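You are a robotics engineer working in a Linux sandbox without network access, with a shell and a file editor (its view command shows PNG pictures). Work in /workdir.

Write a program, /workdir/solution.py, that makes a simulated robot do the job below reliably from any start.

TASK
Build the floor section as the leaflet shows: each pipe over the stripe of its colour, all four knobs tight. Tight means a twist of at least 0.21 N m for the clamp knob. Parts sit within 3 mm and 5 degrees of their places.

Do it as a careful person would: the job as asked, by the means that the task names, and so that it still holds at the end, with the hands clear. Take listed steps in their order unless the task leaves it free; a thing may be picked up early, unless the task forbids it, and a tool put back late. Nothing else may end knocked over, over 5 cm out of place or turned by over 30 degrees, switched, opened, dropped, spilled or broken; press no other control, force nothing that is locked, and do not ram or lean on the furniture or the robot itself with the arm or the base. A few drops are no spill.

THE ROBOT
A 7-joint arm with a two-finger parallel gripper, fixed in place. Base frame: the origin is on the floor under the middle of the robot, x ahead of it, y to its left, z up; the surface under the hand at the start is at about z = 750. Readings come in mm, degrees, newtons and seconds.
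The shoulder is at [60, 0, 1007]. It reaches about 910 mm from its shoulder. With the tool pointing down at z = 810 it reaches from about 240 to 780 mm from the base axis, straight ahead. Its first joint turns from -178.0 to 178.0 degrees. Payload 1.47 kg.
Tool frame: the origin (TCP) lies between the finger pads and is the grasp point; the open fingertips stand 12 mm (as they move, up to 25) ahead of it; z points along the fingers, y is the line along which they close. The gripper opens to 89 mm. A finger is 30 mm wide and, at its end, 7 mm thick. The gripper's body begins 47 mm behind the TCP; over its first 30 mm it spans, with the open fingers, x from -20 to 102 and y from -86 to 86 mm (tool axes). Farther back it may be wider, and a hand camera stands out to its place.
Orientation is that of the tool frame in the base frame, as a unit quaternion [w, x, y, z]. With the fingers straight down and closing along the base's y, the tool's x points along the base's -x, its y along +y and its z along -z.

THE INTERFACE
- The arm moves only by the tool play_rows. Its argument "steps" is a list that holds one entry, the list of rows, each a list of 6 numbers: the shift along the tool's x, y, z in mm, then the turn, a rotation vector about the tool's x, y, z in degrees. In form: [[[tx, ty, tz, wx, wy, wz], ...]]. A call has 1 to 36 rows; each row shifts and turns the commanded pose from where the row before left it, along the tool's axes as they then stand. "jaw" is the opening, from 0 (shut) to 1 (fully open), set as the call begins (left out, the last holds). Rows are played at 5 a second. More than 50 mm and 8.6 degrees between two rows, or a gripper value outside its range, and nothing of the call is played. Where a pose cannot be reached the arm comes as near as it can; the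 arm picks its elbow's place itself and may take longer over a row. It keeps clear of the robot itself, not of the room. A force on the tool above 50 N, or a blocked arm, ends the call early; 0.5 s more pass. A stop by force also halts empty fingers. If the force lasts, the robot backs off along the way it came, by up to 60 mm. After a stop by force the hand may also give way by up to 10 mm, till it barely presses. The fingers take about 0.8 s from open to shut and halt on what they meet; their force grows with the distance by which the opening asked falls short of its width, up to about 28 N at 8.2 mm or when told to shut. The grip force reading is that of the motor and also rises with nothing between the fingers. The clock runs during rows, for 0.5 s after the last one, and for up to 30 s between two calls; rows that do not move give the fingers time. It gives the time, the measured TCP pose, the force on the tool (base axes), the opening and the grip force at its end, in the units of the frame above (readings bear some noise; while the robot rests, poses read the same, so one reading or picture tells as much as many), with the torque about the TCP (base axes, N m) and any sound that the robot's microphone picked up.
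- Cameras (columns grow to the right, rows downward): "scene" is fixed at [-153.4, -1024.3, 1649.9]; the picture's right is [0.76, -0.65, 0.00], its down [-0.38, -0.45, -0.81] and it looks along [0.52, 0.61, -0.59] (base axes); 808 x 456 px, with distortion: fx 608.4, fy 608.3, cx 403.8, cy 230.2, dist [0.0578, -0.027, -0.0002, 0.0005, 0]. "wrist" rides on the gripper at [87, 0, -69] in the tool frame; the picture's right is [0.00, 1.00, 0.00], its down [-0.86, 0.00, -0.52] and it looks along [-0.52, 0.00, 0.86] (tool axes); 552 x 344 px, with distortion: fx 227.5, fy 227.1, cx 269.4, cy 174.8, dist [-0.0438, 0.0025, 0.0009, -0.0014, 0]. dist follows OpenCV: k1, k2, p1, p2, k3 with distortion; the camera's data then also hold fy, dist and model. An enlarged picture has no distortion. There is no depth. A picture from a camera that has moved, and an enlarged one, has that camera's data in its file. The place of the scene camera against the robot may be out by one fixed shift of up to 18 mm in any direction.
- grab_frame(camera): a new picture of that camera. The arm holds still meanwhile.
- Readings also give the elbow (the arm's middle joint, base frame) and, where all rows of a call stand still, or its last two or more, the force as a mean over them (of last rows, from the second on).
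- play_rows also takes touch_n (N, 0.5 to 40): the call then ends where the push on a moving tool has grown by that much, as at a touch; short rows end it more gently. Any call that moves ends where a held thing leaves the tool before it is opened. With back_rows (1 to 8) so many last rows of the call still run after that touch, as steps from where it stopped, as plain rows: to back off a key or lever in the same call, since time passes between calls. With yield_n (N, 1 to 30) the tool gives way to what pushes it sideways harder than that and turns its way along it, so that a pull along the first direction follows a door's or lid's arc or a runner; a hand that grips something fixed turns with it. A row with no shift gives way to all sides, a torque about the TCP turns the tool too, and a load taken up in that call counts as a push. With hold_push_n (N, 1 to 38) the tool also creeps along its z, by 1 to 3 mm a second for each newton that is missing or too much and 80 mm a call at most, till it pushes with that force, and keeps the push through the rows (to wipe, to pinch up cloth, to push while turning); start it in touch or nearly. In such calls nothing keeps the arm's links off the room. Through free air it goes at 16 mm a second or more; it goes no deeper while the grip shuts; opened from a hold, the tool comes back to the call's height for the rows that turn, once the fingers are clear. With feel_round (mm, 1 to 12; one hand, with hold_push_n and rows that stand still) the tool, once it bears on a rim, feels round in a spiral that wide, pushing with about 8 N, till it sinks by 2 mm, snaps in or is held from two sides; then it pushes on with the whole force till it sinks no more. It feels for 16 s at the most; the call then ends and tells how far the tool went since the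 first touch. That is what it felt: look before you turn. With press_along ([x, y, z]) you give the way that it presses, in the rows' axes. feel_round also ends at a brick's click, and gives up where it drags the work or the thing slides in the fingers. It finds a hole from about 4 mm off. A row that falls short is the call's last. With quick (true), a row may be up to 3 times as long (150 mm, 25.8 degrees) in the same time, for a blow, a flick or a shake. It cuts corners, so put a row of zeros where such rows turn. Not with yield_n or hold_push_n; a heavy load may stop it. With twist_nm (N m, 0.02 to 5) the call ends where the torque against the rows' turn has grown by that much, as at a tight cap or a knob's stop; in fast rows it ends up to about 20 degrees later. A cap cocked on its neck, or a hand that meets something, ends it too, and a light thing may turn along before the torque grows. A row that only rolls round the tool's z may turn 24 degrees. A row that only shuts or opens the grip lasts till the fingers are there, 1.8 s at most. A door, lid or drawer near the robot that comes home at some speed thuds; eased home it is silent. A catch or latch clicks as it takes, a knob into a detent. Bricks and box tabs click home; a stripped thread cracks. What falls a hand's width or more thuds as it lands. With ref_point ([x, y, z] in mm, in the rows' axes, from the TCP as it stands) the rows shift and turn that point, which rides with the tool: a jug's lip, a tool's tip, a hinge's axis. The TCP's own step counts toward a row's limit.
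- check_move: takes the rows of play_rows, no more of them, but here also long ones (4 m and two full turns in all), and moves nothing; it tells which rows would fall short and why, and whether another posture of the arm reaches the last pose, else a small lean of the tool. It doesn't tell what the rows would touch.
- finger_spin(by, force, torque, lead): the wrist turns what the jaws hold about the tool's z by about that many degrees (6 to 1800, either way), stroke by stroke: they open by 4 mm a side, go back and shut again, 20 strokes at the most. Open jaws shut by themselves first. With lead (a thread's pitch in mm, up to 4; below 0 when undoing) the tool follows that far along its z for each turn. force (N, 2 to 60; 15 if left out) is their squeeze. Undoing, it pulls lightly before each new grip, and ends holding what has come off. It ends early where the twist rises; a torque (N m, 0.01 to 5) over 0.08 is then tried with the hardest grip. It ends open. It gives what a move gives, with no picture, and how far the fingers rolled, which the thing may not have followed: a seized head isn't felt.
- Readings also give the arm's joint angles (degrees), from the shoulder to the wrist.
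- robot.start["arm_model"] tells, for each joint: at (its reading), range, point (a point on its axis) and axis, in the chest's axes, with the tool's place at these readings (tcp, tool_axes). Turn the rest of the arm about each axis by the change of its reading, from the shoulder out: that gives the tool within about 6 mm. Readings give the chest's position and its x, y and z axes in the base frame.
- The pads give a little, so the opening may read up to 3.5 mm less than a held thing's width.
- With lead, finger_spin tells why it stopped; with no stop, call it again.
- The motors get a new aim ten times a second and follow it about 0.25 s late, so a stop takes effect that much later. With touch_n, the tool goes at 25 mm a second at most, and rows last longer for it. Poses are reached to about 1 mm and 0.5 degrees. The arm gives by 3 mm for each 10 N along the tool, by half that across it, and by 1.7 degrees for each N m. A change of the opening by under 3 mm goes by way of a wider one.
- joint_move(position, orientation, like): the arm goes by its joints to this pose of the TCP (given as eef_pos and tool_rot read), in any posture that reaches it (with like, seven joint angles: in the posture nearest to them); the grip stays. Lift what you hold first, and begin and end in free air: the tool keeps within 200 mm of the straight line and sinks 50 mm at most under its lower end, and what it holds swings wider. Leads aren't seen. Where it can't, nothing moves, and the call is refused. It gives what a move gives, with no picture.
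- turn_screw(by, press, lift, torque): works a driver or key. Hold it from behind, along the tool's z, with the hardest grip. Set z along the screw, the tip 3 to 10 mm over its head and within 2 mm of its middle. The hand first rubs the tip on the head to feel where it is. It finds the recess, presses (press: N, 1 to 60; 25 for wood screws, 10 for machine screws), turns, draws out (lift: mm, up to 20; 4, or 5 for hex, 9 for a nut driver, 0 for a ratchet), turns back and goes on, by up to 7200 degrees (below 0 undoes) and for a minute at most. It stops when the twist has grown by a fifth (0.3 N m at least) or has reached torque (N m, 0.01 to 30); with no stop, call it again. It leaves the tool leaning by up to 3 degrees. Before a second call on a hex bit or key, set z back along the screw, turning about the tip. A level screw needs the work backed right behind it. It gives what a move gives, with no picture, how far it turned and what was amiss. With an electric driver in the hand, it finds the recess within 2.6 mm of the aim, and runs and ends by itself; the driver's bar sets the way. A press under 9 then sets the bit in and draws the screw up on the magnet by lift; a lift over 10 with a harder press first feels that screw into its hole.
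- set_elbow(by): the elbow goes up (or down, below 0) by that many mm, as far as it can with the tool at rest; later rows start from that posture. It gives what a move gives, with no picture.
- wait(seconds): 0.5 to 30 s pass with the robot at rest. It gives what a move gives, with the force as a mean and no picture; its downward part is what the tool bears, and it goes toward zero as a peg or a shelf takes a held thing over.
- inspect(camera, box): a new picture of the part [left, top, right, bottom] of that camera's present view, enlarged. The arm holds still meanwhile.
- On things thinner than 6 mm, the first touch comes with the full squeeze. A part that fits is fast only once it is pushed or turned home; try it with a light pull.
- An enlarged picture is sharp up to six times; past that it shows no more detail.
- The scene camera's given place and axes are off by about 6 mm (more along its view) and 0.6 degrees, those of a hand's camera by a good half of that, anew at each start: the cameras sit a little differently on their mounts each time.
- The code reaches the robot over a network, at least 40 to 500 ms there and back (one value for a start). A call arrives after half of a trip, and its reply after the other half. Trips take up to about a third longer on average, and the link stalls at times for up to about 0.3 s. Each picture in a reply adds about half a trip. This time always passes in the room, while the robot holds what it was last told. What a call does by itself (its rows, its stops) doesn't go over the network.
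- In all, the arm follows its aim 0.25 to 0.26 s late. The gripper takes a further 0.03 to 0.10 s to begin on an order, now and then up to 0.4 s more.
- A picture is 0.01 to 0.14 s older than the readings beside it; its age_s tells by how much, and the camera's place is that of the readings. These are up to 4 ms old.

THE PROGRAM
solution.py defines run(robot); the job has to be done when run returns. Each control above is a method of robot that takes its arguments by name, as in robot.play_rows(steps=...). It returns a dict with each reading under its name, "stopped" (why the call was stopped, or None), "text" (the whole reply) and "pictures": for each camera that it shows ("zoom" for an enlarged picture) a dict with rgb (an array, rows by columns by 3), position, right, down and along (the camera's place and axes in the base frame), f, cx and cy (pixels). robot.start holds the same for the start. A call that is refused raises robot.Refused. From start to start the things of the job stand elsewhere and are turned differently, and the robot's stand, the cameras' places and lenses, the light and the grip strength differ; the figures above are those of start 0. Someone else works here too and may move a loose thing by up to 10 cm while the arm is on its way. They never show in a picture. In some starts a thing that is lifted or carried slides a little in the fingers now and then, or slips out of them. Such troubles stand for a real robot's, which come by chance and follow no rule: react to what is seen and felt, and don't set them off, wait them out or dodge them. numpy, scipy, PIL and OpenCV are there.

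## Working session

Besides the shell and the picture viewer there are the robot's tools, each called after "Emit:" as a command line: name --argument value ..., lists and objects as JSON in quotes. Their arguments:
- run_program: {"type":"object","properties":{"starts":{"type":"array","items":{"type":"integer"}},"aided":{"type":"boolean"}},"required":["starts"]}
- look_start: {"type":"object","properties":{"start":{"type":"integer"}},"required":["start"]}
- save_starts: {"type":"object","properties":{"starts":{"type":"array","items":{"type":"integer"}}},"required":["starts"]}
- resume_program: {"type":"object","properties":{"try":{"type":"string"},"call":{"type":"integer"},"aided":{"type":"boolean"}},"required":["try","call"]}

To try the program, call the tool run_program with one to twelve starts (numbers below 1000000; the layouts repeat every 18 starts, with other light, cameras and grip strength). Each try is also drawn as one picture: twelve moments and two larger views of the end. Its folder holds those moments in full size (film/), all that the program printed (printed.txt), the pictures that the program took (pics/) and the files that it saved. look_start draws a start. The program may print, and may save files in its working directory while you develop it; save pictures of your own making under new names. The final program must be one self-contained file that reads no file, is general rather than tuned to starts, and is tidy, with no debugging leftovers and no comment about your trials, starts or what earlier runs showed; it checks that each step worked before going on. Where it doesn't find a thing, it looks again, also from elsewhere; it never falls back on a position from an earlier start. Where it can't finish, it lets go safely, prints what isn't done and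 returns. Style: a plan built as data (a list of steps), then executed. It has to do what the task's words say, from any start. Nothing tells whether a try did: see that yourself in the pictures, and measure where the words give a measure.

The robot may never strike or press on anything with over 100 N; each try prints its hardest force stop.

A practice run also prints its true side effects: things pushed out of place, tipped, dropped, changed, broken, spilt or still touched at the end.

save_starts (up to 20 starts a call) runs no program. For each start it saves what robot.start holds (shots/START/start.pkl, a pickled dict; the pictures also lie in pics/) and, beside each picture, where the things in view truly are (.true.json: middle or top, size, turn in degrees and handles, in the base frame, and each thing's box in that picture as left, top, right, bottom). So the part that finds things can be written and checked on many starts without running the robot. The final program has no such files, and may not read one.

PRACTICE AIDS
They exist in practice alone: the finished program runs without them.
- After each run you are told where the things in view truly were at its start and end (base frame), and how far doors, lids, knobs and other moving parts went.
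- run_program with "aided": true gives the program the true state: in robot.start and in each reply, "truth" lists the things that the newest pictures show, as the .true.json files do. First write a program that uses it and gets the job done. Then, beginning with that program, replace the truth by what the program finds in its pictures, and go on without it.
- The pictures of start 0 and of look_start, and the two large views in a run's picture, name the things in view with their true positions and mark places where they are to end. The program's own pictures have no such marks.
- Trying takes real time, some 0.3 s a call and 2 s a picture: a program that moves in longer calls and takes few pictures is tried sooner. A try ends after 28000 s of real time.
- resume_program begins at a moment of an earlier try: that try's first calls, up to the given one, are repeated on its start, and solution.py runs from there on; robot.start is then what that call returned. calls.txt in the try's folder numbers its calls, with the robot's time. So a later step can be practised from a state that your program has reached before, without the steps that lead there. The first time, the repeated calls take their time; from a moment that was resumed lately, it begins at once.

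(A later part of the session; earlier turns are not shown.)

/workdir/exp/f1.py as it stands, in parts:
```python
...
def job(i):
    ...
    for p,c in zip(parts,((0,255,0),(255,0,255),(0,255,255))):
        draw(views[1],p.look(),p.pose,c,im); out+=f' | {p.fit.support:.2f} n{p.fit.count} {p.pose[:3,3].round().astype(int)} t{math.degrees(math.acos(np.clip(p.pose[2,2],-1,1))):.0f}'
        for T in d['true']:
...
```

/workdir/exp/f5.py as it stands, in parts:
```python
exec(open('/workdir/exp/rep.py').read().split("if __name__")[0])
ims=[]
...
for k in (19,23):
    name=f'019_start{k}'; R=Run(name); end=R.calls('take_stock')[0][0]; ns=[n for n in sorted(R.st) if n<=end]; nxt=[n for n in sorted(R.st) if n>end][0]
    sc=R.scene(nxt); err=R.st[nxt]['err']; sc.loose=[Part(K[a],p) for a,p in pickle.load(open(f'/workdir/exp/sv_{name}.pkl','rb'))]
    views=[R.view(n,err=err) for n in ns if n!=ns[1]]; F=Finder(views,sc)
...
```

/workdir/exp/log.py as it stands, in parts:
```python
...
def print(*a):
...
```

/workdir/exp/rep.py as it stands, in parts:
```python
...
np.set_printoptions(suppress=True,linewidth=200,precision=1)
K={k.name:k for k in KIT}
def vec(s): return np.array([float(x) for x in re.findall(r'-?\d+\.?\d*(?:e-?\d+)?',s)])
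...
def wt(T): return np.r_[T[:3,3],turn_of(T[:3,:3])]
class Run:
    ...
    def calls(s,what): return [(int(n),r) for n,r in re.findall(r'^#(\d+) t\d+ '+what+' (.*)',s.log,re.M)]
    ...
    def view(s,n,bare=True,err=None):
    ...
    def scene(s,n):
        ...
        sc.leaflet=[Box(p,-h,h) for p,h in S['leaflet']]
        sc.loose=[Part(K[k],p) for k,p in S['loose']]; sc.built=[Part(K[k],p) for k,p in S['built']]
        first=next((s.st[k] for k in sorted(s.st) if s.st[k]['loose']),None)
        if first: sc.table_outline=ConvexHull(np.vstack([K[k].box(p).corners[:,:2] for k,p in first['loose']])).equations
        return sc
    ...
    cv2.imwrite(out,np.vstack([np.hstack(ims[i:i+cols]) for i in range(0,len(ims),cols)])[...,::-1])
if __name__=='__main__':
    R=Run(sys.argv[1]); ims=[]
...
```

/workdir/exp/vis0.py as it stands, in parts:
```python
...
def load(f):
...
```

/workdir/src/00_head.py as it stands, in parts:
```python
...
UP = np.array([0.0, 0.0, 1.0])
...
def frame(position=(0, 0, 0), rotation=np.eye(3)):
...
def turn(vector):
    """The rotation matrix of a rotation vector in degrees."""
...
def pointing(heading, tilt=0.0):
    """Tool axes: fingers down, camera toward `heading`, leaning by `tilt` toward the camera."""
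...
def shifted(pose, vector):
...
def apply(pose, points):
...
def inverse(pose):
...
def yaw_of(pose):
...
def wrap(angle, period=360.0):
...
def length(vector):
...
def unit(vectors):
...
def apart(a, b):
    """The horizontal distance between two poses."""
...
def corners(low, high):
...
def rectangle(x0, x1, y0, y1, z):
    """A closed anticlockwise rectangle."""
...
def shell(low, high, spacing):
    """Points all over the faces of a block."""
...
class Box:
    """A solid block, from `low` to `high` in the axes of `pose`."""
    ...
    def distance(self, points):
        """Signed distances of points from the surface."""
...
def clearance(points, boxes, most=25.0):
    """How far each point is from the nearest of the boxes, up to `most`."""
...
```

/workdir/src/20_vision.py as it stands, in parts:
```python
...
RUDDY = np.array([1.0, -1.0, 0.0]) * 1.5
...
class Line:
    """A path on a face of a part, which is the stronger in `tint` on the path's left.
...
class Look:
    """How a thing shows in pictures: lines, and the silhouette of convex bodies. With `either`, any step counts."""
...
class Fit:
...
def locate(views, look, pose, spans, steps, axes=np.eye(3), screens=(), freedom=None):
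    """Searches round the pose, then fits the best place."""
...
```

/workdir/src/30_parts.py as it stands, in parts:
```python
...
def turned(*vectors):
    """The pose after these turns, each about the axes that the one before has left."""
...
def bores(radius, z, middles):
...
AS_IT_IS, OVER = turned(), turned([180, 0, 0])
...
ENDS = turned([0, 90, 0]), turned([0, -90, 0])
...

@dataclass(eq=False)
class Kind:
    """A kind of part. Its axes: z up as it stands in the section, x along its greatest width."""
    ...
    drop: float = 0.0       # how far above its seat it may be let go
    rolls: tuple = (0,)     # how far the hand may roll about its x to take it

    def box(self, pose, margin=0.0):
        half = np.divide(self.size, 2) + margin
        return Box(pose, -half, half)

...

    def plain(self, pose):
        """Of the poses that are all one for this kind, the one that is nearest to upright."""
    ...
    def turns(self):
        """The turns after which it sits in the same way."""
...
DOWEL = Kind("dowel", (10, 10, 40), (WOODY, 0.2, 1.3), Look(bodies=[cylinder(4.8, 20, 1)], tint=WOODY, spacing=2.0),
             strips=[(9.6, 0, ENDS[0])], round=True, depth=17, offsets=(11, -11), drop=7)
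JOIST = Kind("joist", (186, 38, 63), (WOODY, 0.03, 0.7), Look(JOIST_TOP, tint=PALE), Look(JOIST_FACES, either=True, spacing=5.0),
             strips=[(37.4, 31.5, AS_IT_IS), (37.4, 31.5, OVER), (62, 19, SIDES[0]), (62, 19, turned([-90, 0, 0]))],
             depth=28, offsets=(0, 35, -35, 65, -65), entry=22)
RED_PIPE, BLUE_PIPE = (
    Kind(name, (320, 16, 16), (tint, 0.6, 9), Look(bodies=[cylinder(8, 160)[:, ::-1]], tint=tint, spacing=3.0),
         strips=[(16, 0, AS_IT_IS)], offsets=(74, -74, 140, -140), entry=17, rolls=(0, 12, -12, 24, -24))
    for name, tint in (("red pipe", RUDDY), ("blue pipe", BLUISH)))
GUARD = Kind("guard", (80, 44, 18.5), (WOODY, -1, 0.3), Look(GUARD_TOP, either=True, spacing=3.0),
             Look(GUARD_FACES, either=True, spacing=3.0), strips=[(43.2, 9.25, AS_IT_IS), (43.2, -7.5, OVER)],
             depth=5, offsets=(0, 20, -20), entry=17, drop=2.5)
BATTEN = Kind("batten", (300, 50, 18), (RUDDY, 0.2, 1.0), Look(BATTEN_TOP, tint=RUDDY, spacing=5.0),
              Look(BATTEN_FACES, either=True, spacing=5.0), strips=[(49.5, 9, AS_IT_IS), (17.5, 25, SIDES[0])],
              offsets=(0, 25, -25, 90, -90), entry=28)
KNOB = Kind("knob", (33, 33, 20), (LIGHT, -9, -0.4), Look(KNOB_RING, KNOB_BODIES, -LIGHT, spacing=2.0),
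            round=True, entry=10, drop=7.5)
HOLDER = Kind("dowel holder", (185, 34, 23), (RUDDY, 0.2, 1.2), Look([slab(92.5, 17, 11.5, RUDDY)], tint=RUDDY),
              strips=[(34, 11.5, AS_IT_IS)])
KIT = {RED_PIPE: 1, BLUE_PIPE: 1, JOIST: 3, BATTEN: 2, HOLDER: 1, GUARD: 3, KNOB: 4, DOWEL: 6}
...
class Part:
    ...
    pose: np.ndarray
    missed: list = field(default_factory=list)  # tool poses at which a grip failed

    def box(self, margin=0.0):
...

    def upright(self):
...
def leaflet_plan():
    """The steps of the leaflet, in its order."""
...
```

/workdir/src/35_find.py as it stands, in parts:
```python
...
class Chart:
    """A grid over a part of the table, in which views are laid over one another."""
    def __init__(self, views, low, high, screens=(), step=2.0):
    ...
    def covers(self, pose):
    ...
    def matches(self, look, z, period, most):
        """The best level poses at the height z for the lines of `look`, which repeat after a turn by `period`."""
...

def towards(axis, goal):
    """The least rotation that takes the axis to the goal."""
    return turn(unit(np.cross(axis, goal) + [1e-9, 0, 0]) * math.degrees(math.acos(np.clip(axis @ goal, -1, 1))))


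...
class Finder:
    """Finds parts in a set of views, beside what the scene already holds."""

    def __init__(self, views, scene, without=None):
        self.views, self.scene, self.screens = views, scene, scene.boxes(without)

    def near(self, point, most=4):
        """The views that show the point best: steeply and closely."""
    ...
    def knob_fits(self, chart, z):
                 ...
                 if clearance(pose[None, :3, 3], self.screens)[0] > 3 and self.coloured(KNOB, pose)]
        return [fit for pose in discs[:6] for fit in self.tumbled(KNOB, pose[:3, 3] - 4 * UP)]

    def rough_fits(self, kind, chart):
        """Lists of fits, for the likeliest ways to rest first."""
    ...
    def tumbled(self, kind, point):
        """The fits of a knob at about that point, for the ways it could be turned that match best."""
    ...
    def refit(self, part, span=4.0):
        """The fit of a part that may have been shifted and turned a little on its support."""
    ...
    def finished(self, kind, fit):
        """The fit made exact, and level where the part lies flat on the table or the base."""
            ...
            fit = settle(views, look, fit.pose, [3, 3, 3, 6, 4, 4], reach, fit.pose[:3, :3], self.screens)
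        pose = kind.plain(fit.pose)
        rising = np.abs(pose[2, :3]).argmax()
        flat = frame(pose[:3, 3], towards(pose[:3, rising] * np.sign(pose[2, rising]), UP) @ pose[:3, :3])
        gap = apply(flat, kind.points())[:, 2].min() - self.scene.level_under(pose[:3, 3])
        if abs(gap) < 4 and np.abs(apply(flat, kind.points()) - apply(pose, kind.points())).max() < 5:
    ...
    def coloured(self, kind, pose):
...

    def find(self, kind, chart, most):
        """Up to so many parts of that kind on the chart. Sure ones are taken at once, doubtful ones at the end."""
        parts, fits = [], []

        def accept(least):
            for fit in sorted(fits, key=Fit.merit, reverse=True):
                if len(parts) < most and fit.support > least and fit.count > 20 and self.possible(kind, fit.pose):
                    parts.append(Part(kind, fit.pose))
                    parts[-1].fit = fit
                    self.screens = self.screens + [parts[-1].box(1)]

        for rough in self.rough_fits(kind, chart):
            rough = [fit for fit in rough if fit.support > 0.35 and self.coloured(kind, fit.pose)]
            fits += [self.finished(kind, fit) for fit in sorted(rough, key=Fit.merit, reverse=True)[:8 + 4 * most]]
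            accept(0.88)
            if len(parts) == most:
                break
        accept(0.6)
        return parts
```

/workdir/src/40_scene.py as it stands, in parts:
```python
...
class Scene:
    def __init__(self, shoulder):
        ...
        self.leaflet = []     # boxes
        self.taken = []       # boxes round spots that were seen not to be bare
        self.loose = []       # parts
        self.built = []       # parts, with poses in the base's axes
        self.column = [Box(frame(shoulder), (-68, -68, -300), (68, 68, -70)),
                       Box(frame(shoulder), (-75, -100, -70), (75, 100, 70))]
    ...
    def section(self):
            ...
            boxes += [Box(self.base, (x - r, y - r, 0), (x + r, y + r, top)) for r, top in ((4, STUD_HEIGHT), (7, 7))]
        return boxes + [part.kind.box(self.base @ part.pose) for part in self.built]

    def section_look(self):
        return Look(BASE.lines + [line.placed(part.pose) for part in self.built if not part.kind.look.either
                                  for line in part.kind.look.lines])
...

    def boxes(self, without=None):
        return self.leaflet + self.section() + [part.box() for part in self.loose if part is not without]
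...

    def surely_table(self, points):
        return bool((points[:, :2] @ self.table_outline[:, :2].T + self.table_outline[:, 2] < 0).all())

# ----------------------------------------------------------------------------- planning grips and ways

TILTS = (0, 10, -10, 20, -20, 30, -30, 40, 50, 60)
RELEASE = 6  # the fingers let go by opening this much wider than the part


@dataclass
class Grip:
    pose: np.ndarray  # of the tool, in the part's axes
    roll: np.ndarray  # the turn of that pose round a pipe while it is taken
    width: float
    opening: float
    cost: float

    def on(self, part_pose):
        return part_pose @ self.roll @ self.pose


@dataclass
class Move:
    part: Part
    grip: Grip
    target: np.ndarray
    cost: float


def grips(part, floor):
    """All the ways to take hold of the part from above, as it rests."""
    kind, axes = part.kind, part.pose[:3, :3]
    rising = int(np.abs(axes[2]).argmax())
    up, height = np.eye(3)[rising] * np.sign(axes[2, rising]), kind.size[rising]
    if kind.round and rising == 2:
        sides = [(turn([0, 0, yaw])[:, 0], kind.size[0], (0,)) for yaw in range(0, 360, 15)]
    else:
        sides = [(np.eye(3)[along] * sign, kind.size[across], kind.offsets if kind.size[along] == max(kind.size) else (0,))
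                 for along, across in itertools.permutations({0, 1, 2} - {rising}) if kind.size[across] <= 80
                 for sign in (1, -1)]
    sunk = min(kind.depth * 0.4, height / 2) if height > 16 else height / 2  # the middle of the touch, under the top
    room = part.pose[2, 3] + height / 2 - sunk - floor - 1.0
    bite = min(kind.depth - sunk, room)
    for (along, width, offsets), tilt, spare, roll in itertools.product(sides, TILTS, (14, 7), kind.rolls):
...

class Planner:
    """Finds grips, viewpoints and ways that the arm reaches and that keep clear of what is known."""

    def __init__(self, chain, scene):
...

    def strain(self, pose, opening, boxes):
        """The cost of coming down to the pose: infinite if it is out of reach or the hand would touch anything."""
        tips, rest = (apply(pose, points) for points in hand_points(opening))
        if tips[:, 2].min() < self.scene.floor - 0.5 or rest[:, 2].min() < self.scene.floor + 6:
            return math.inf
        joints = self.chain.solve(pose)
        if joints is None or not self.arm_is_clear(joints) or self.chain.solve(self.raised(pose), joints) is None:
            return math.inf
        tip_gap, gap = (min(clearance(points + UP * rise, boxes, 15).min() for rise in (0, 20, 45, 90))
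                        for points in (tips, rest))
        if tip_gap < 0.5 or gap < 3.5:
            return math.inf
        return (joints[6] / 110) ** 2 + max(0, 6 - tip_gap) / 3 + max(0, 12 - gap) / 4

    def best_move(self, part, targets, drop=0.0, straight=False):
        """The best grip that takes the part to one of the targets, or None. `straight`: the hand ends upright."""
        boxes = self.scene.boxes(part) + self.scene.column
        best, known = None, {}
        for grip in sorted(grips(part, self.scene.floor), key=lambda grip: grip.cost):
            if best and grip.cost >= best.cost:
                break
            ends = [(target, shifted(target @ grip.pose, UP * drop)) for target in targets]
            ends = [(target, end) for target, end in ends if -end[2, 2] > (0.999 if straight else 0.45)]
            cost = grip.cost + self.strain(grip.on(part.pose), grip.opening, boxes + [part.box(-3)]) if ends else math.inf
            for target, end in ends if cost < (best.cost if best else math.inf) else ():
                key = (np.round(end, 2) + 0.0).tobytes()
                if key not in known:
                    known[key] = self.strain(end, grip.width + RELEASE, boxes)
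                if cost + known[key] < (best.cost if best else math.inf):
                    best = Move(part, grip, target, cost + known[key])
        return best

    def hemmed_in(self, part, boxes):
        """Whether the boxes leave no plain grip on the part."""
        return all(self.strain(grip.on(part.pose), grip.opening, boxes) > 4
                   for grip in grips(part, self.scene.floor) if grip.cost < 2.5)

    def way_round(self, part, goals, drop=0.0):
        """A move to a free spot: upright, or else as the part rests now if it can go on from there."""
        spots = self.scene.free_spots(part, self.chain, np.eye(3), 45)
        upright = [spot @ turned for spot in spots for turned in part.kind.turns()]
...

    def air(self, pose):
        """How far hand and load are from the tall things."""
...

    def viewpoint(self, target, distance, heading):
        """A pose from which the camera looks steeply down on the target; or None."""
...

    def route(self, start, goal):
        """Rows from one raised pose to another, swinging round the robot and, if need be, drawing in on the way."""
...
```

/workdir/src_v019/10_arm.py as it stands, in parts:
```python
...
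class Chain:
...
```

View /workdir/pics/m.png

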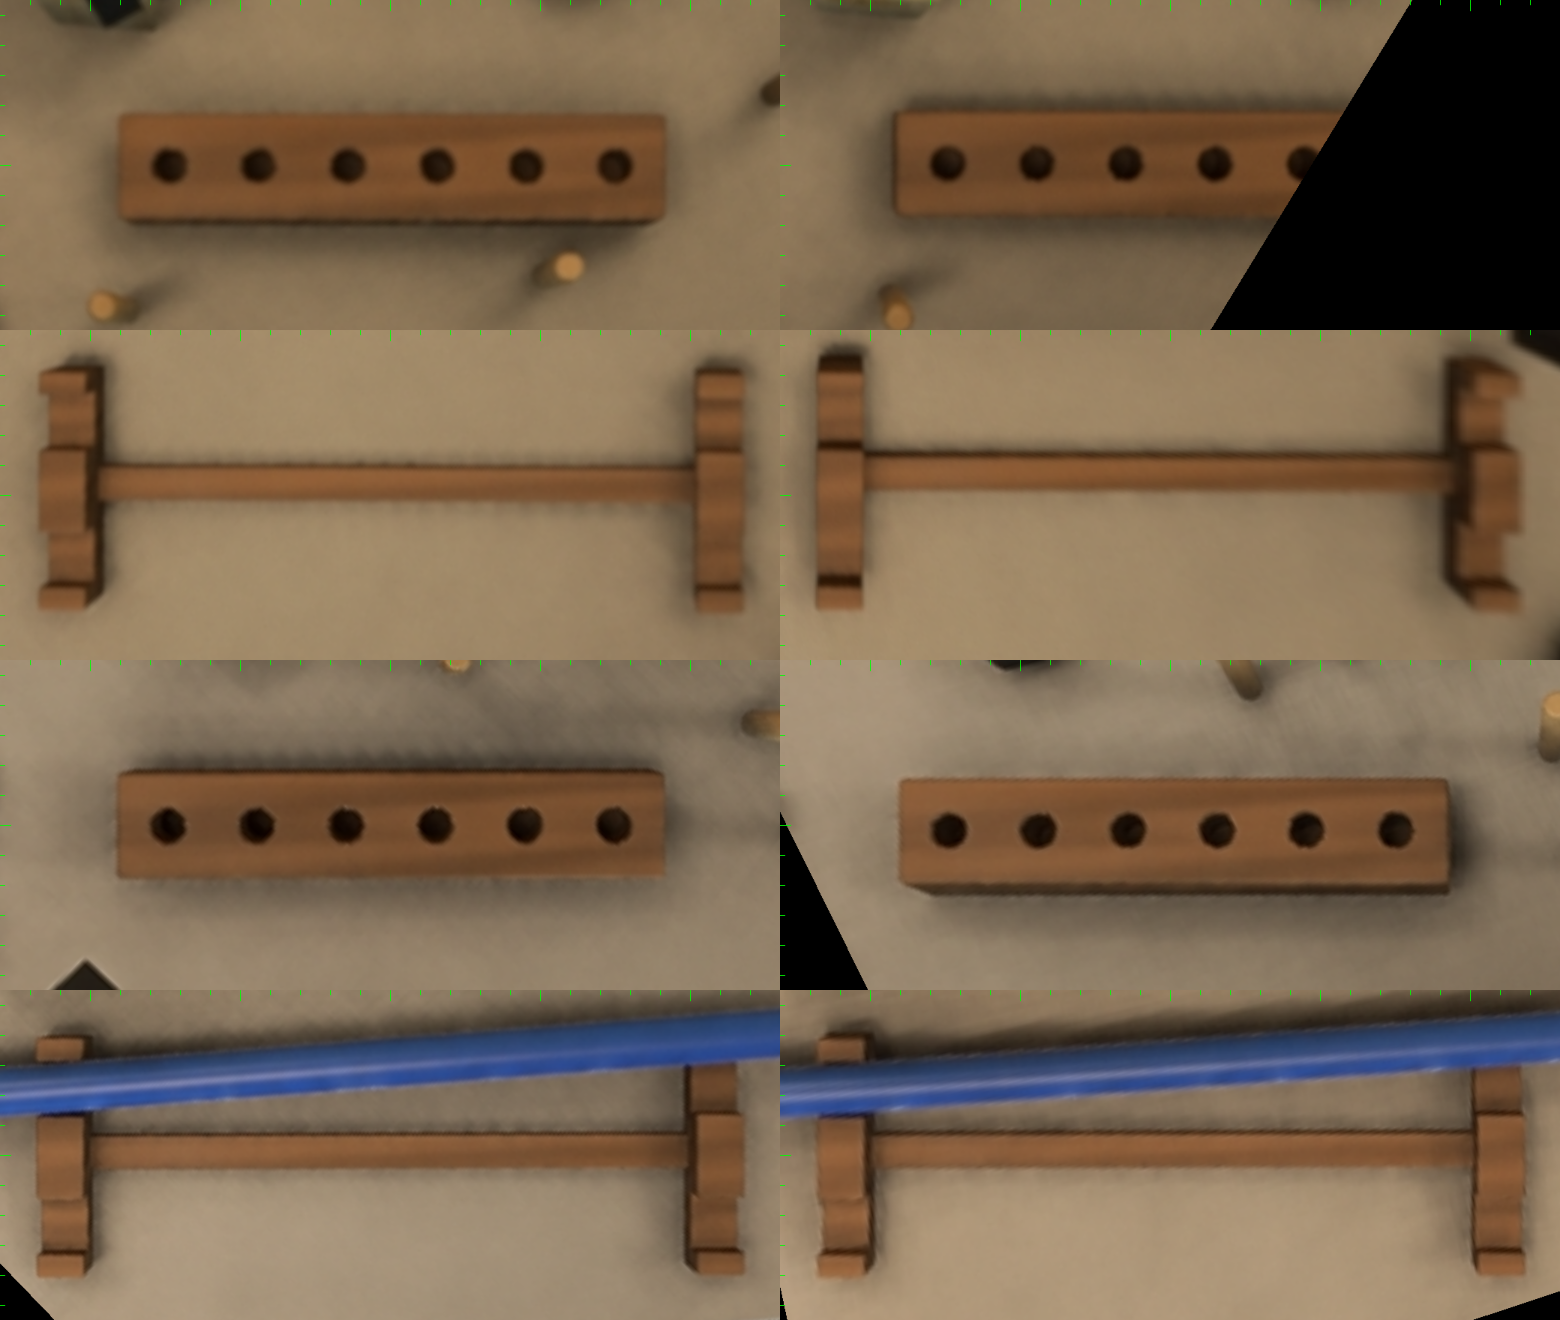

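```bash
cd /workdir && python3 - <<'E'
import re
def sub(path,old,new,count=1):
    s=open(path).read(); assert old in s,(path,old); open(path,'w').write(s.replace(old,new,count))
P='src/30_parts.py'
s=open(P).read()
a=s.index("HOLDER = Kind("); b=s.index("@dataclass(eq=False)\nclass Part")
s=s[:a]+'''KIT = {RED_PIPE: 1, BLUE_PIPE: 1, JOIST: 3, BATTEN: 2, GUARD: 3, KNOB: 4, DOWEL: 6}

# The dowel holder and the pipe rest: their blocks, measured from the middle of their tops, and their other lines.
FIXTURES = [([((-92, -18, -20), (92, 18, 0))], bores(5.8, 0, [(x, 0) for x in range(-75, 76, 30)])),
            ([((-102, -6, -16), (102, 6, -11))] + [((x - 8, low, -16), (x + 8, high, 0)) for x in (-110, 110)
                                                   for low, high in ((-40, -33), (-13.5, 13.5), (33, 40))], [])]


'''+s[b:]
s=s.replace('''    missed: list = field(default_factory=list)  # tool poses at which a grip failed
''','''    sure: bool = True  # whether it was seen clearly
''')
s=s.replace('''    rolls: tuple = (0,)     # how far the hand may roll about its x to take it
''','''    rolls: tuple = (0,)     # how far the hand may roll about its x to take it
    ends: tuple = ()        # the offsets that serve when it has fallen over, if those are others
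    stopover: tuple = ()    # the turn from upright in which it is set down if one move can't right it
''')
s=s.replace("depth=28, offsets=(0, 35, -35, 65, -65), entry=22)","depth=28, offsets=(0, 35, -35, 65, -65), entry=22, stopover=(0, 90, 0))")
s=s.replace("entry=17, drop=2.5)","entry=17, drop=2.5, ends=(32, -32), stopover=(0, 60, 0))")
s=s.replace("offsets=(0, 25, -25, 90, -90), entry=28)","offsets=(0, 25, -25, 90, -90), entry=28, stopover=(55, 0, 0))")
s=s.replace("round=True, entry=10, drop=7.5)","round=True, entry=10, drop=7.5, stopover=(90, 0, 0))")
s=s.replace("offsets=(74, -74, 140, -140)","offsets=(74, -74, 48, -48)")
open(P,'w').write(s)

P='src/35_find.py'
sub(P,"    def __init__(self, views, scene, without=None):\n        self.views, self.scene, self.screens = views, scene, scene.boxes(without)",
"    def __init__(self, views, scene, *without):\n        self.views, self.scene, self.screens = views, scene, scene.boxes(*without)")
sub(P,'''        return [fit for pose in discs[:6] for fit in self.tumbled(KNOB, pose[:3, 3] - 4 * UP)]
''','''        upright = sorted((locate(self.near(disc[:3, 3]), KNOB.look, shifted(disc, -5 * UP), [12, 12, 0, 0, 0, 15], [2, 2, 1, 1, 1, 15],
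                                 screens=self.screens) for disc in discs[:20]), key=Fit.merit, reverse=True)
        return upright + [fit for best in upright[:5] for fit in self.tumbled(KNOB, best.pose[:3, 3])]
''')
sub(P,'''        pose = kind.plain(fit.pose)
        rising = np.abs(pose[2, :3]).argmax()
        flat = frame(pose[:3, 3], towards(pose[:3, rising] * np.sign(pose[2, rising]), UP) @ pose[:3, :3])
''','''        pose = kind.plain(fit.pose)
        flat = flattened(pose)
''')
sub(P,'''def towards(axis, goal):
    """The least rotation that takes the axis to the goal."""
    return turn(unit(np.cross(axis, goal) + [1e-9, 0, 0]) * math.degrees(math.acos(np.clip(axis @ goal, -1, 1))))
''','''def flattened(pose):
    """The pose, turned till the steepest of its axes is vertical."""
    rising = np.abs(pose[2, :3]).argmax()
    axis = pose[:3, rising] * np.sign(pose[2, rising])
    return frame(pose[:3, 3], turn(unit(np.cross(axis, UP)) * math.degrees(math.acos(min(axis[2], 1)))) @ pose[:3, :3])
''')
s=open(P).read()
a=s.index("    def find(self, kind, chart, most):")
s=s[:a]+'''    def find(self, kind, chart, most):
        """Up to so many parts of that kind on the chart. Sure ones are taken at once, doubtful ones at the end."""
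        parts, fits = [], []

        def accept(least):
            for fit in sorted(fits, key=Fit.merit, reverse=True):
                if len(parts) < most and fit.support > least and fit.count > 20 and self.possible(kind, fit.pose):
                    parts.append(Part(kind, fit.pose, fit.support > 0.8))
                    parts[-1].fit = fit
                    self.screens = self.screens + [parts[-1].box(1)]

        for rough in self.rough_fits(kind, chart):
            rough = [fit for fit in rough if fit.support > 0.35 and self.coloured(kind, fit.pose)]
            for fit in sorted(rough, key=Fit.merit, reverse=True)[:8 + 4 * most]:
                fits.append(self.finished(kind, fit))
                fits[-1].support -= 0.1 * sum(other.kind is kind and other.box().distance(fits[-1].pose[:3, 3]) < 0
                                              for other in self.scene.refuted)
            accept(0.88)
            if len(parts) == most:
                break
        accept(0.6)
        return parts

    def fixture(self, blocks, lines, chart):
        """Boxes round the fixture that is made of these blocks, if the views show it."""
        look = Look([Line(rectangle(low[0], high[0], low[1], high[1], high[2]), RUDDY) for low, high in blocks] + lines, spacing=3.0)
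        fits = [locate(self.near(pose[:3, 3]), look, pose, [6, 6, 0, 0, 0, 2], [1.5, 1.5, 1, 1, 1, 1], screens=self.screens)
                for pose in chart.matches(look, self.scene.floor - blocks[0][0][2], 180, 8)]
        best = max(fits, key=Fit.merit, default=None)
        self.fit = best
        return [Box(best.pose, *block) for block in blocks] if best and best.support > 0.6 else []
'''
open(P,'w').write(s)

P='src/40_scene.py'
s=open(P).read()
s=s.replace('''        self.taken = []       # boxes round spots that were seen not to be bare
        self.loose = []       # parts
        self.built = []       # parts, with poses in the base's axes
''','''        self.fixtures = []    # boxes
        self.taken = []       # boxes round spots that were seen not to be bare
        self.loose = []       # parts
        self.built = {}       # for each step that is done its part, with the pose in the base's axes
        self.refuted = []     # parts that a closer look or a grip did not bear out
        self.missed = []      # tool poses at which a grip failed
''')
s=s.replace("for part in self.built]","for part in self.built.values()]").replace("for part in self.built if not","for part in self.built.values() if not")
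a=s.index("    def boxes(self, without=None):"); b=s.index("    def surely_table(")
s=s[:a]+'''    def boxes(self, *without):
        return self.leaflet + self.fixtures + self.section() + [part.box() for part in self.loose if part not in without]

    def of_kind(self, kind):
        return [part for part in self.loose if part.kind is kind]

    def missing(self, kind):
        return KIT[kind] - sum(part.kind is kind for part in [*self.built.values(), *self.loose])

    def add_missing(self, views, chart, kinds=KIT):
        for kind in filter(self.missing, kinds):
            self.loose += Finder(views, self).find(kind, chart, self.missing(kind))

    def review(self, views, chart):
        """Brings what is known of the chart's area up to date with the views."""
        known = [part for part in self.loose if chart.covers(part.pose)]
        fit = locate(views, self.section_look(), self.base, [6, 6, 0, 0, 0, 2], [1.5, 1.5, 1, 1, 1, 1], screens=self.boxes())
        if fit.support > 0.6 and fit.count > 300:
            self.base = fit.pose
        for part in known:
            fit = Finder(views, self, part).refit(part)
            if fit.count > 40 and fit.support < 0.7:
                self.loose.remove(part)
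            elif fit.count > 40:
                part.pose = fit.pose
        self.add_missing(views, chart)

    def free_spots(self, part, chain, rest, room, most=8):
        """Poses on the table near the part, turned as `rest` but for their yaw, with about so much room all round."""
        boxes = self.boxes(part) + self.taken + self.column + [Box(self.base, (-190, -115, -30), (190, 115, 0))]
        half = np.divide(part.kind.size, 2)
        outline = apply(rest, shell(-half, half, 20))
        places = [np.array([x, y, self.floor - outline[:, 2].min()]) for x in range(200, 800, 20) for y in range(-600, 700, 20)]
        places = sorted((place for place in places if 280 < chain.radius(place) < 660),
                        key=lambda place: length(place - part.pose[:3, 3]))
        yaws = [0] if part.kind.round and abs(rest[2, 2]) > 0.9 else range(0, 180, 15)
        spots = []
        for gap in (room, room * 0.7, room * 0.5):
            for place in np.array(places)[clearance(np.array(places), boxes, gap) >= gap]:
                for pose in (level(place, yaw) for yaw in yaws):
                    points = apply(pose, outline)
                    if (not any(apart(pose, spot) < 50 and abs(wrap(yaw_of(pose) - yaw_of(spot), 180)) < 40 for spot in spots)
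                            and apart(pose, part.pose) > 20 and self.surely_table(points)
                            and clearance(points, boxes, gap).min() >= gap):
                        spots.append(pose)
                if len(spots) >= most:
                    return spots
        return spots

'''+s[b:]
open(P,'w').write(s)
E
cat > exp/f3.py <<'E'
exec(open('/workdir/exp/rep.py').read().split("if __name__")[0])
import time
from multiprocessing import Pool
def job(name):
    R=Run(name); end=R.calls('take_stock')[0][0]; ns=[n for n in sorted(R.st) if n<=end]; nxt=[n for n in sorted(R.st) if n>end][0]
    sc=R.scene(nxt); old=sc.loose; sc.loose=[]; err=R.st[nxt]['err']
    views=[R.view(n,err=err) for n in ns if n!=ns[1]]; out=name[-2:]
    chart=Chart(views,(150,sc.base[1,3]-660),(880,sc.base[1,3]+680),sc.leaflet)
    for kind in KIT:
        if kind is JOIST:
            for fx in FIXTURES:
                F=Finder(views,sc); sc.fixtures+=F.fixture(*fx,chart); out+=f' FX {F.fit.support:.2f} n{F.fit.count} {wt(F.fit.pose)[[0,1,5]]}'
        t0=time.process_time(); sc.add_missing(views,chart,[kind]); parts=sc.of_kind(kind); out+=f'\n  {kind.name} {time.process_time()-t0:.0f}s:'
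        for p in parts:
            d=min([length(p.pose[:3,3]-o.pose[:3,3]) for o in old if o.kind is kind]+[99]); tilt=math.degrees(math.acos(np.clip(p.pose[2,2],-1,1)))
            out+=f' {p.fit.support:.2f}'+(f'/t{tilt:.0f}' if tilt>1 else '')+(f'(d{d:.0f} {p.pose[:3,3].round().astype(int)})' if d>1.5 else '')
        miss=[o.pose[:3,3].round().astype(int) for o in old if o.kind is kind and min([length(p.pose[:3,3]-o.pose[:3,3]) for p in parts]+[99])>5]
        if miss: out+=f' MISS {miss}'
    pickle.dump(([(p.kind.name,p.pose) for p in sc.loose],[(b.pose,b.half) for b in sc.fixtures]),open(f'/workdir/exp/sv_{name}.pkl','wb'))
    return out.replace('\n ',';')
if __name__=='__main__':
    names=[f'019_start{k}' for k in sys.argv[1:] or (19,21,22,23,24,26,28,30,34)]
    for r in Pool(2).imap(job,names): print(r)
E
python3 - <<'E'
s=open('/workdir/exp/rep.py').read()
s=s.replace("sc.loose=[Part(K[k],p) for k,p in S['loose']]; sc.built=[Part(K[k],p) for k,p in S['built']]",
"sc.loose=[Part(K[k],p) for k,p in S['loose'] if k in K]; sc.built={st:Part(K[k],p) for k,p in S['built'] for st in [min((x for x in PLAN if x.kind is K[k] and x.action=='fit'),key=lambda x:apart(x.seat,p))]}\n        sc.fixtures=[Box(p,-h,h) for p,h in S.get('fixtures',[])]; sc.missed=S.get('missed',[]); sc.taken=[Box(p,-h,h) for p,h in S.get('taken',[])]")
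s=s.replace("for k,p in first['loose']])).equations","for k,p in first['loose'] if k in K])).equations\n        if S.get('outline') is not None: sc.table_outline=S['outline']")
s=s.replace("K={k.name:k for k in KIT}","K={k.name:k for k in KIT}; PLAN=leaflet_plan()")
open('/workdir/exp/rep.py','w').write(s)
E
export OMP_NUM_THREADS=1; time python3 exp/f3.py
```

```text
19; red pipe 5s: 0.92; blue pipe 5s: 0.97 FX 0.97 n419 [265.2 219.9  90.1] FX 0.82 n661 [273.6 -94.9  90.1]; joist 4s: 0.99 0.99 0.96; batten 6s: 0.99 0.92; guard 2s: 0.97 0.99 0.99; knob 12s: 1.00 0.99 1.00 0.86; dowel 2s: 0.98 0.93 1.00 0.95 1.00 0.94
21; red pipe 5s: 0.92; blue pipe 9s: 0.83 FX 0.98 n815 [264.8 320.1  90. ] FX 0.86 n585 [267.    7.6  86.6]; joist 4s: 0.99 0.97 0.97; batten 5s: 0.99 0.97; guard 2s: 1.00 1.00 1.00; knob 12s: 1.00 1.00(d2 [618 320 762]) 1.00 0.88; dowel 7s: 1.00 1.00 1.00 0.98 0.90 0.68/t3(d2 [196  82 771])
22; red pipe 5s: 0.99; blue pipe 8s: 0.79 FX 0.96 n850 [264.8 370.2  90. ] FX 0.84 n713 [272.9  55.1  90.1]; joist 3s: 0.97 0.97 0.93; batten 5s: 0.98 0.97; guard 2s: 0.99 1.00 0.99; knob 4s: 1.00 1.00 1.00 1.00(d2 [349 481 762]); dowel 7s: 0.99 0.98 1.00 1.00 1.00 0.81
23; red pipe 5s: 0.96; blue pipe 7s: 0.97 FX 0.91 n936 [364.4 319.7  90.1] FX 0.87 n536 [363.7   9.8  95.5]; joist 4s: 0.96 0.98 0.92; batten 5s: 0.98 0.98; guard 2s: 0.99 0.99 0.96; knob 4s: 1.00 0.95 1.00 1.00; dowel 2s: 1.00 1.00 0.98 0.99 0.91 0.99
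24; red pipe 5s: 0.95; blue pipe 5s: 0.96 FX 0.98 n809 [264.8 320.1  90. ] FX 0.82 n662 [290.6  -6.1  88.1]; joist 3s: 0.98 0.92 0.96; batten 5s: 0.99 0.97; guard 2s: 1.00 0.99 1.00; knob 3s: 1.00 1.00 1.00 1.00; dowel 1s: 1.00 1.00 1.00 1.00 0.99 1.00
26; red pipe 5s: 0.95; blue pipe 8s: 0.99 FX 0.97 n690 [314.6 220.4  89.9] FX 0.84 n652 [318.8 -81.3  81. ]; joist 3s: 0.98 0.98 0.95; batten 5s: 0.98 0.99; guard 2s: 1.00 1.00 0.98; knob 3s: 1.00(d2 [371 232 762]) 1.00(d2 [378 322 762]) 0.99 1.00; dowel 5s: 1.00 1.00 1.00 1.00 0.78 0.82
28; red pipe 3s: 0.96; blue pipe 4s: 0.91 FX 0.98 n678 [365.1 420.   90.1] FX 0.00 n0 [534.  124.7  88. ]; joist 19s: 0.94 0.95 0.83; batten 5s: 0.96 0.97; guard 2s: 1.00 1.00 1.00; knob 4s: 1.00(d2 [433 473 762]) 1.00 1.00(d2 [499 459 762]) 1.00; dowel 2s: 0.98 0.94 0.90 0.88 1.00 1.00
30; red pipe 5s: 0.93; blue pipe 5s: 0.96 FX 0.96 n892 [315.  370.1  90. ] FX 0.83 n620 [323.7  54.9  90. ]; joist 4s: 0.97 0.98 0.92; batten 5s: 0.97 0.99/t1; guard 2s: 1.00 1.00 0.97; knob 4s: 1.00 1.00 1.00(d2 [533 536 762]) 1.00; dowel 2s: 1.00 0.99 0.92 0.94 0.94 1.00
34; red pipe 8s: 0.94; blue pipe 7s: 0.84 FX 0.82 n913 [314.3 320.1  90. ] FX 0.82 n590 [329.4  16.7  90. ]; joist 3s: 0.98 0.96 0.89; batten 5s: 0.98 0.98; guard 2s: 0.99 0.99 1.00; knob 4s: 1.00 1.00 1.00 0.98; dowel 6s: 1.00 0.90 0.98 1.00 0.91/t90 0.71
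real	4m21.884s
user	7m47.374s
sys	0m2.125s
```

```bash
cd /workdir && python3 - <<'E'
P='src/40_scene.py'
s=open(P).read()
a=s.index("# ----------------------------------------------------------------------------- planning grips")
s=s[:a]+'''# ----------------------------------------------------------------------------- planning grips and ways

TILTS = (0, 10, -10, 20, -20, 30, -30, 40, 50, 60)
RELEASE = 6  # the fingers let go by opening this much wider than the part


@dataclass
class Grip:
    pose: np.ndarray  # of the tool, in the part's axes
    roll: np.ndarray  # the turn of that pose round a pipe while it is taken
    width: float
    opening: float
    cost: float

    def on(self, part_pose):
        return part_pose @ self.roll @ self.pose


@dataclass
class Move:
    part: Part
    grip: Grip
    target: np.ndarray
    cost: float


def way_out(pose):
    """The steepest way up that keeps to the plane of the pads."""
    return unit(UP - pose[:3, 1] * pose[2, 1])


def grips(part, scene):
    """All the ways to take hold of the part from above, as it rests."""
    kind, axes = part.kind, part.pose[:3, :3]
    rising = int(np.abs(axes[2]).argmax())
    up, height, fallen = np.eye(3)[rising] * np.sign(axes[2, rising]), kind.size[rising], axes[2, 2] < 0.7
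    depth, lengthwise = (max(kind.depth, 20), kind.ends or kind.offsets) if fallen else (kind.depth, kind.offsets)
    if kind.round and rising == 2:
        sides = [(turn([0, 0, yaw])[:, 0], kind.size[0], (0,)) for yaw in range(0, 360, 15)]
    else:
        sides = [(np.eye(3)[along] * sign, kind.size[across], lengthwise if kind.size[along] == max(kind.size) else (0, 9, -9))
                 for along, across in itertools.permutations({0, 1, 2} - {rising}) if kind.size[across] <= 80
                 for sign in (1, -1)]
    sunk = min(depth * 0.45, height / 2) if height > 16 else height / 2  # the middle of the touch, under the top
    under = scene.level_under(part.pose[:3, 3])
    for (along, width, offsets), tilt, spare, roll in itertools.product(sides, TILTS, (14, 7), kind.rolls):
        rotation = np.c_[along, np.cross(along, up), -up] @ turn([0, tilt, 0])
        sine, cosine = (axes @ rotation)[2, [0, 2]] * [1, -1]
        for rank, offset in enumerate(offsets):
            touch = along * offset + up * (height / 2 - sunk)
            room = apply(part.pose, touch)[2] - under - 1.0
            bite = np.clip(room, 2, depth - sunk) if depth - sunk > 2 else 2
            aside = np.clip(10 - (room - bite * cosine) / max(abs(sine), 1e-6), 0, 10) * -np.sign(sine)
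            pose = frame(touch - rotation @ [aside, 0, tip_length(width) - bite], rotation)
            cost = max(tilt, -1.5 * tilt) / 10 + (tilt != 0) + rank + (14 - spare) / 5 + 3 * (width > 60) + abs(roll) / 12
            cost += 6 * sum(abs((part.pose @ pose)[:3, 1] @ missed[:3, 1]) > 0.9 and apart(part.pose @ pose, missed) < 15
                            for missed in scene.missed)
            yield Grip(pose, frame(rotation=turn([roll, 0, 0])), width, min(width + spare, FULL_OPENING), cost)
'''+s[s.index("\n\nclass Planner:"):]
open(P,'w').write(s)
E
python3 - <<'E'
exec(open('/workdir/exp/rep.py').read().split("if __name__")[0])
# old formula against new, for upright parts on the table
import types
sc=Scene(np.array([60.,0,1007])); sc.base=level([900,0,776])
for kind in (DOWEL,GUARD,KNOB,BATTEN,RED_PIPE):
  for P in (level([400,0,750+kind.size[2]/2]),)+((level([400,0,755])@ENDS[0],) if kind is DOWEL else ()):
    print(kind.name)
    G=[g for g in grips(Part(kind,P),sc)]
    seen=set()
    for g in G:
        T=g.on(P); t=round(math.degrees(math.asin(T[2,0])))
        if t in seen: continue
        seen.add(t); tips=apply(T,hand_points(g.opening)[0]); c=apply(T,hand_points(g.width)[0]); print('  ',t,'part in tool',apply(inverse(T),P[:3,3]),'tip',round(tip_length(g.width),1),'low',round(tips[:,2].min()-750,1),round(c[:,2].min()-750,1))
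E
```

```text
dowel
   0 part in tool [ 0.   0.  27.8] tip 24.8 low 22.9 23.0
   10 part in tool [-2.1  0.  27.6] tip 24.8 low 21.3 21.4
   -10 part in tool [ 2.1  0.  27.6] tip 24.8 low 21.3 21.4
   20 part in tool [-4.2  0.  27.1] tip 24.8 low 20.1 20.1
   -20 part in tool [ 4.2  0.  27.1] tip 24.8 low 20.1 20.1
   30 part in tool [-6.2  0.  26.2] tip 24.8 low 19.2 19.3
   -30 part in tool [ 6.2  0.  26.2] tip 24.8 low 19.2 19.3
   40 part in tool [-7.9  0.  24.9] tip 24.8 low 18.2 18.2
   50 part in tool [-9.5  0.  23.4] tip 24.8 low 17.1 17.1
   60 part in tool [-10.7   0.   21.7] tip 24.8 low 16.4 16.4
dowel
   0 part in tool [ 0.   0.  19.9] tip 23.9 low 2.9 1.0
   10 part in tool [-9.7  0.  19.9] tip 23.9 low 2.9 1.0
   -10 part in tool [ 9.7  0.  19.9] tip 23.9 low 2.9 1.0
   20 part in tool [-9.3  0.  19.9] tip 23.9 low 2.8 1.0
   -20 part in tool [ 9.3  0.  19.9] tip 23.9 low 2.8 1.0
   30 part in tool [-8.9  0.  19.9] tip 23.9 low 2.7 1.0
   -30 part in tool [ 8.9  0.  19.9] tip 23.9 low 2.7 1.0
   40 part in tool [-8.5  0.  19.9] tip 23.9 low 1.9 0.5
   50 part in tool [-8.1  0.  19.9] tip 23.9 low 0.6 -0.6
   60 part in tool [-7.7  0.  19.9] tip 23.9 low -0.6 -1.6
guard
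   0 part in tool [ 0.   0.  27.7] tip 23.4 low 15.7 13.5
   10 part in tool [-1.2  0.  27.6] tip 23.4 low 14.0 11.8
   -10 part in tool [ 1.2  0.  27.6] tip 23.4 low 14.0 11.8
   20 part in tool [-2.4  0.  27.3] tip 23.4 low 12.3 10.2
   -20 part in tool [ 2.4  0.  27.3] tip 23.4 low 12.3 10.2
   30 part in tool [-3.5  0.  26.7] tip 23.4 low 10.8 8.9
   -30 part in tool [ 3.5  0.  26.7] tip 23.4 low 10.8 8.9
   40 part in tool [-4.5  0.  26. ] tip 23.4 low 8.9 7.2
   50 part in tool [-5.4  0.  25.2] tip 23.4 low 6.7 5.2
   60 part in tool [-6.1  0.  24.2] tip 23.4 low 4.7 3.6
knob
   0 part in tool [ 0.   0.  22.5] tip 24.5 low 9.4 8.0
   10 part in tool [-0.8  0.  22.4] tip 24.5 low 7.8 6.4
   -10 part in tool [ 0.8  0.  22.4] tip 24.5 low 7.8 6.4
   20 part in tool [-1.6  0.  22.2] tip 24.5 low 6.3 5.0
   -20 part in tool [ 1.6  0.  22.2] tip 24.5 low 6.3 5.0
   30 part in tool [-2.3  0.  21.9] tip 24.5 low 5.1 3.9
   -30 part in tool [ 2.3  0.  21.9] tip 24.5 low 5.1 3.9
   40 part in tool [-3.   0.  21.4] tip 24.5 low 3.7 2.6
   50 part in tool [-3.5  0.  20.8] tip 24.5 low 2.0 1.1
   60 part in tool [-4.   0.  20.2] tip 24.5 low 0.8 0.1
batten
   0 part in tool [ 0.   0.  19.6] tip 22.6 low 8.7 6.0
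   10 part in tool [-0.6  0.  19.6] tip 22.6 low 7.0 4.4
   -10 part in tool [ 0.6  0.  19.6] tip 22.6 low 7.0 4.4
   20 part in tool [-1.2  0.  19.4] tip 22.6 low 5.5 3.0
   -20 part in tool [ 1.2  0.  19.4] tip 22.6 low 5.5 3.0
   30 part in tool [-1.8  0.  19.1] tip 22.6 low 4.2 1.9
   -30 part in tool [ 1.8  0.  19.1] tip 22.6 low 4.2 1.9
   40 part in tool [-2.3  0.  18.8] tip 22.6 low 2.6 0.6
   50 part in tool [-3.2  0.  18.3] tip 22.6 low 1.1 -0.6
   60 part in tool [-3.5  0.  17.8] tip 22.6 low -0.3 -1.6
red pipe
   0 part in tool [-74.   0.  21.] tip 25.0 low 4.3 4.0
   10 part in tool [-72.9   0.    8.1] tip 25.0 low 2.6 2.3
   9 part in tool [-72.9  -0.    8.1] tip 25.0 low -5.8 -3.3
   -10 part in tool [-72.9   0.   33.8] tip 25.0 low 2.6 2.3
   -9 part in tool [-72.9  -0.   33.8] tip 25.0 low -5.8 -3.3
   20 part in tool [-70.1   0.   -4.3] tip 25.0 low 1.3 1.0
   18 part in tool [-70.1   0.   -4.3] tip 25.0 low -7.1 -4.5
   -20 part in tool [-69.    0.   46.3] tip 25.0 low 1.3 1.0
   -18 part in tool [-69.    0.   46.3] tip 25.0 low -7.1 -4.5
   30 part in tool [-67.   0. -16.] tip 25.0 low 1.3 1.0
   29 part in tool [-67.   0. -16.] tip 25.0 low -3.2 -2.0
   27 part in tool [-67.   0. -16.] tip 25.0 low -7.1 -4.5
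   -30 part in tool [-61.2   0.   58. ] tip 25.0 low 1.3 1.0
   -29 part in tool [-61.2   0.   58. ] tip 25.0 low -3.2 -2.0
   -27 part in tool [-61.2   0.   58. ] tip 25.0 low -7.1 -4.5
   40 part in tool [-60.6   0.  -26.6] tip 25.0 low 0.7 0.5
   39 part in tool [-60.6   0.  -26.6] tip 25.0 low -3.7 -2.5
   36 part in tool [-60.6   0.  -26.6] tip 25.0 low -7.6 -5.0
   50 part in tool [-51.8   0.  -35.7] tip 25.0 low -0.4 -0.6
   49 part in tool [-51.8   0.  -35.7] tip 25.0 low -4.8 -3.5
   44 part in tool [-51.8   0.  -35.7] tip 25.0 low -8.6 -5.9
   60 part in tool [-41.2   0.  -43.1] tip 25.0 low -1.4 -1.6
   58 part in tool [-41.2   0.  -43.1] tip 25.0 low -5.8 -4.5
   52 part in tool [-41.2   0.  -43.1] tip 25.0 low -9.6 -6.9
```

```bash
cd /workdir && python3 - <<'E'
P='src/40_scene.py'
s=open(P).read()
a=s.index("    sunk = min(depth * 0.45"); b=s.index("            cost = max(tilt, -1.5")
s=s[:a]+'''    sunk = min(depth * 0.4, height / 2) if height > 16 else height / 2  # the middle of the touch, under the top
    under = scene.level_under(part.pose[:3, 3]) + 1
    for (along, width, offsets), tilt, spare, roll in itertools.product(sides, TILTS, (14, 7), kind.rolls):
        rotation = np.c_[along, np.cross(along, up), -up] @ turn([0, tilt, 0])
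        tips = np.vstack([corners(*block) for block in finger_blocks(width)[:4]])
        for rank, offset in enumerate(offsets):
            touch = along * offset + up * (height / 2 - sunk)
            pose = frame(touch - rotation[:, 2] * (tip_length(width) - depth + sunk), rotation)
            pose = shifted(pose, up * np.clip(under - apply(part.pose @ pose, tips)[:, 2].min(), 0, 20))
'''+s[b:]
a=s.index("    def strain("); b=s.index("    def air(")
s=s[:a]+'''    def strain(self, pose, opening, boxes):
        """The cost of coming down to the pose: infinite if it is out of reach or the hand would touch anything."""
        tips, rest = (apply(pose, points) for points in hand_points(opening))
        if tips[:, 2].min() < self.scene.floor - 0.5 or rest[:, 2].min() < self.scene.floor + 6:
            return math.inf
        tip_gap, gap = 6.0, 12.0
        for back, rise in ((0, 0), (20, 0), (20, 25), (20, 70)):
            shift = way_out(pose) * back + UP * rise
            tip_gap, gap = clearance(tips + shift, boxes, tip_gap).min(), clearance(rest + shift, boxes, gap).min()
            if tip_gap < 0.5 or gap < 3.5:
                return math.inf
        joints = self.chain.solve(pose)
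        if joints is None or not self.arm_is_clear(joints) or self.chain.solve(self.raised(pose), joints) is None:
            return math.inf
        return (joints[6] / 110) ** 2 + (6 - tip_gap) / 3 + (12 - gap) / 4

    def covered(self, part, boxes):
        """Whether lifting the part would lift something else."""
        points = apply(part.pose, part.kind.points())
        points = points[clearance(points, boxes, 1) > -1]
        return any(clearance(points + UP * rise, boxes, 1).min(initial=1) < -4 for rise in (10, 20, 35, 50))

    def best_move(self, part, targets, drop=0.0, straight=False, without=None):
        """The best grip that takes the part to one of the targets, or None. `straight`: the hand ends upright."""
        boxes = self.scene.boxes(part, without) + self.scene.column
        if self.covered(part, boxes) or not len(targets):
            return None
        best, known, targets = None, {}, np.array(targets)
        for grip in sorted(grips(part, self.scene), key=lambda grip: grip.cost):
            if best and grip.cost >= best.cost - 1:
                break
            ends = targets @ grip.pose + np.outer(np.eye(4)[2], np.eye(4)[3]) * drop
            fit = np.flatnonzero((-ends[:, 2, 2] > (0.999 if straight else 0.45)) & (np.abs(ends[:, 2, 1]) < 0.6))
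            cost = grip.cost + self.strain(grip.on(part.pose), grip.opening, boxes + [part.box(-3)]) if len(fit) else math.inf
            for i in fit if cost < (best.cost if best else math.inf) else ():
                key = (np.round(ends[i], 2) + 0.0).tobytes()
                if key not in known:
                    known[key] = self.strain(ends[i], grip.width + RELEASE, boxes) + 4 * abs(ends[i, 2, 1])
                if cost + known[key] < (best.cost if best else math.inf):
                    best = Move(part, grip, targets[i], cost + known[key])
        return best

    def can_grip(self, part, boxes, most=math.inf):
        """Whether the boxes leave a grip on the part that costs no more than that."""
        return not self.covered(part, boxes) and any(
            grip.cost + self.strain(grip.on(part.pose), grip.opening, boxes) < most
            for grip in grips(part, self.scene) if grip.cost < most)

    def way_round(self, part):
        """A move to a free spot: upright, or else to a rest from which the next move rights it."""
        kind, scene = part.kind, self.scene
        upright = [spot @ turn_by for spot in scene.free_spots(part, self.chain, AS_IT_IS, 45) for turn_by in kind.turns()]
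        move = self.best_move(part, upright)
        if move or part.upright() or not self.can_grip(part, scene.boxes(part)):
            return move
        as_now = frame(rotation=flattened(part.pose)[:3, :3])
        for rest in [turned(kind.stopover)] * bool(kind.stopover) + [as_now]:
            for spot in scene.free_spots(part, self.chain, rest, 100, 12):
                targets = [spot @ turned([0, 0, yaw]) @ rest @ turn_by for turn_by in ([AS_IT_IS] if rest is as_now else kind.turns())
                           for yaw in range(0, 360, 90 if kind.round else 180)]
                move = self.best_move(part, targets)
                if not move:
                    break
                if rest is as_now or self.best_move(Part(kind, move.target), upright, without=part):
                    return move
        return None

    def blocker(self, part):
        """A loose part but for which this one could be gripped, or None."""
        others = sorted(self.scene.loose, key=lambda other: other.box().distance(part.box().corners).min())
        return next((other for other in others[1:5] if self.can_grip(part, self.scene.boxes(part, other))), None)

'''+s[b:]
a=s.index("    def viewpoint("); b=s.index("    def route(")
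s=s[:a]+'''    def viewpoint(self, target, distance, heading, aslant=0):
        """A pose from which the camera looks down on the target, `aslant` degrees off the vertical; or None."""
        bearing = self.chain.bearing(target)
        options = itertools.product((heading, bearing, bearing - 50, bearing + 50), range(-24, 49, 8), (19, 8, 30), (1, 0.8))

        def cost(option):
            way, tilt, slant, share = option
            return (abs(wrap(way - heading)) / 50 + abs(slant - tilt - aslant) / 12 + abs(tilt) / 16
                    + abs(slant - 19) / 5 + 10 * (1 - share))

        for way, tilt, slant, share in sorted(options, key=cost):
            rotation = pointing(way, tilt)
            ray = rotation @ turn([0, -slant, 0])[:, 2]
            pose = self.raised(frame(target - ray * distance * share - rotation @ CAMERA, rotation))
            joints = self.chain.solve(pose) if self.air(pose) > 20 else None
            if joints is not None and abs(joints[6]) < 160 and self.arm_is_clear(joints):
                return pose
        return None

'''+s[b:]
open(P,'w').write(s)
E
python3 - <<'E'
exec(open('/workdir/exp/rep.py').read().split("if __name__")[0])
ch=Chain(pickle.load(open('/workdir/shots/0/start.pkl','rb')))
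sc=Scene(ch.shoulder); sc.base=level([900,0,776]); pl=Planner(ch,sc)
for a in (0,22):
    for h in (0,90):
        T=pl.viewpoint(np.array([450,0,760.]),330,h,a); print(a,h,apply(T,CAMERA),ch.polar(T))
print(pointing(0,20))
E
```

```text
0 0 [ 467.3    0.  1089.5] [342.7   0.  999.2  -0.   -0.  -16. ]
0 90 [ 450.    17.3 1089.5] [392.8  -6.9 999.2  96.9  15.9   1.9]
22 0 [ 557.4    0.  1072. ] [ 410.4    0.  1003.    -0.     0.    -0. ]
22 90 [ 450.   107.4 1072. ] [ 390.5    3.  1003.    87.     0.    -0. ]
[[ 0.9  0.   0.3]
 [ 0.  -1.   0. ]
 [ 0.3  0.  -0.9]]
```

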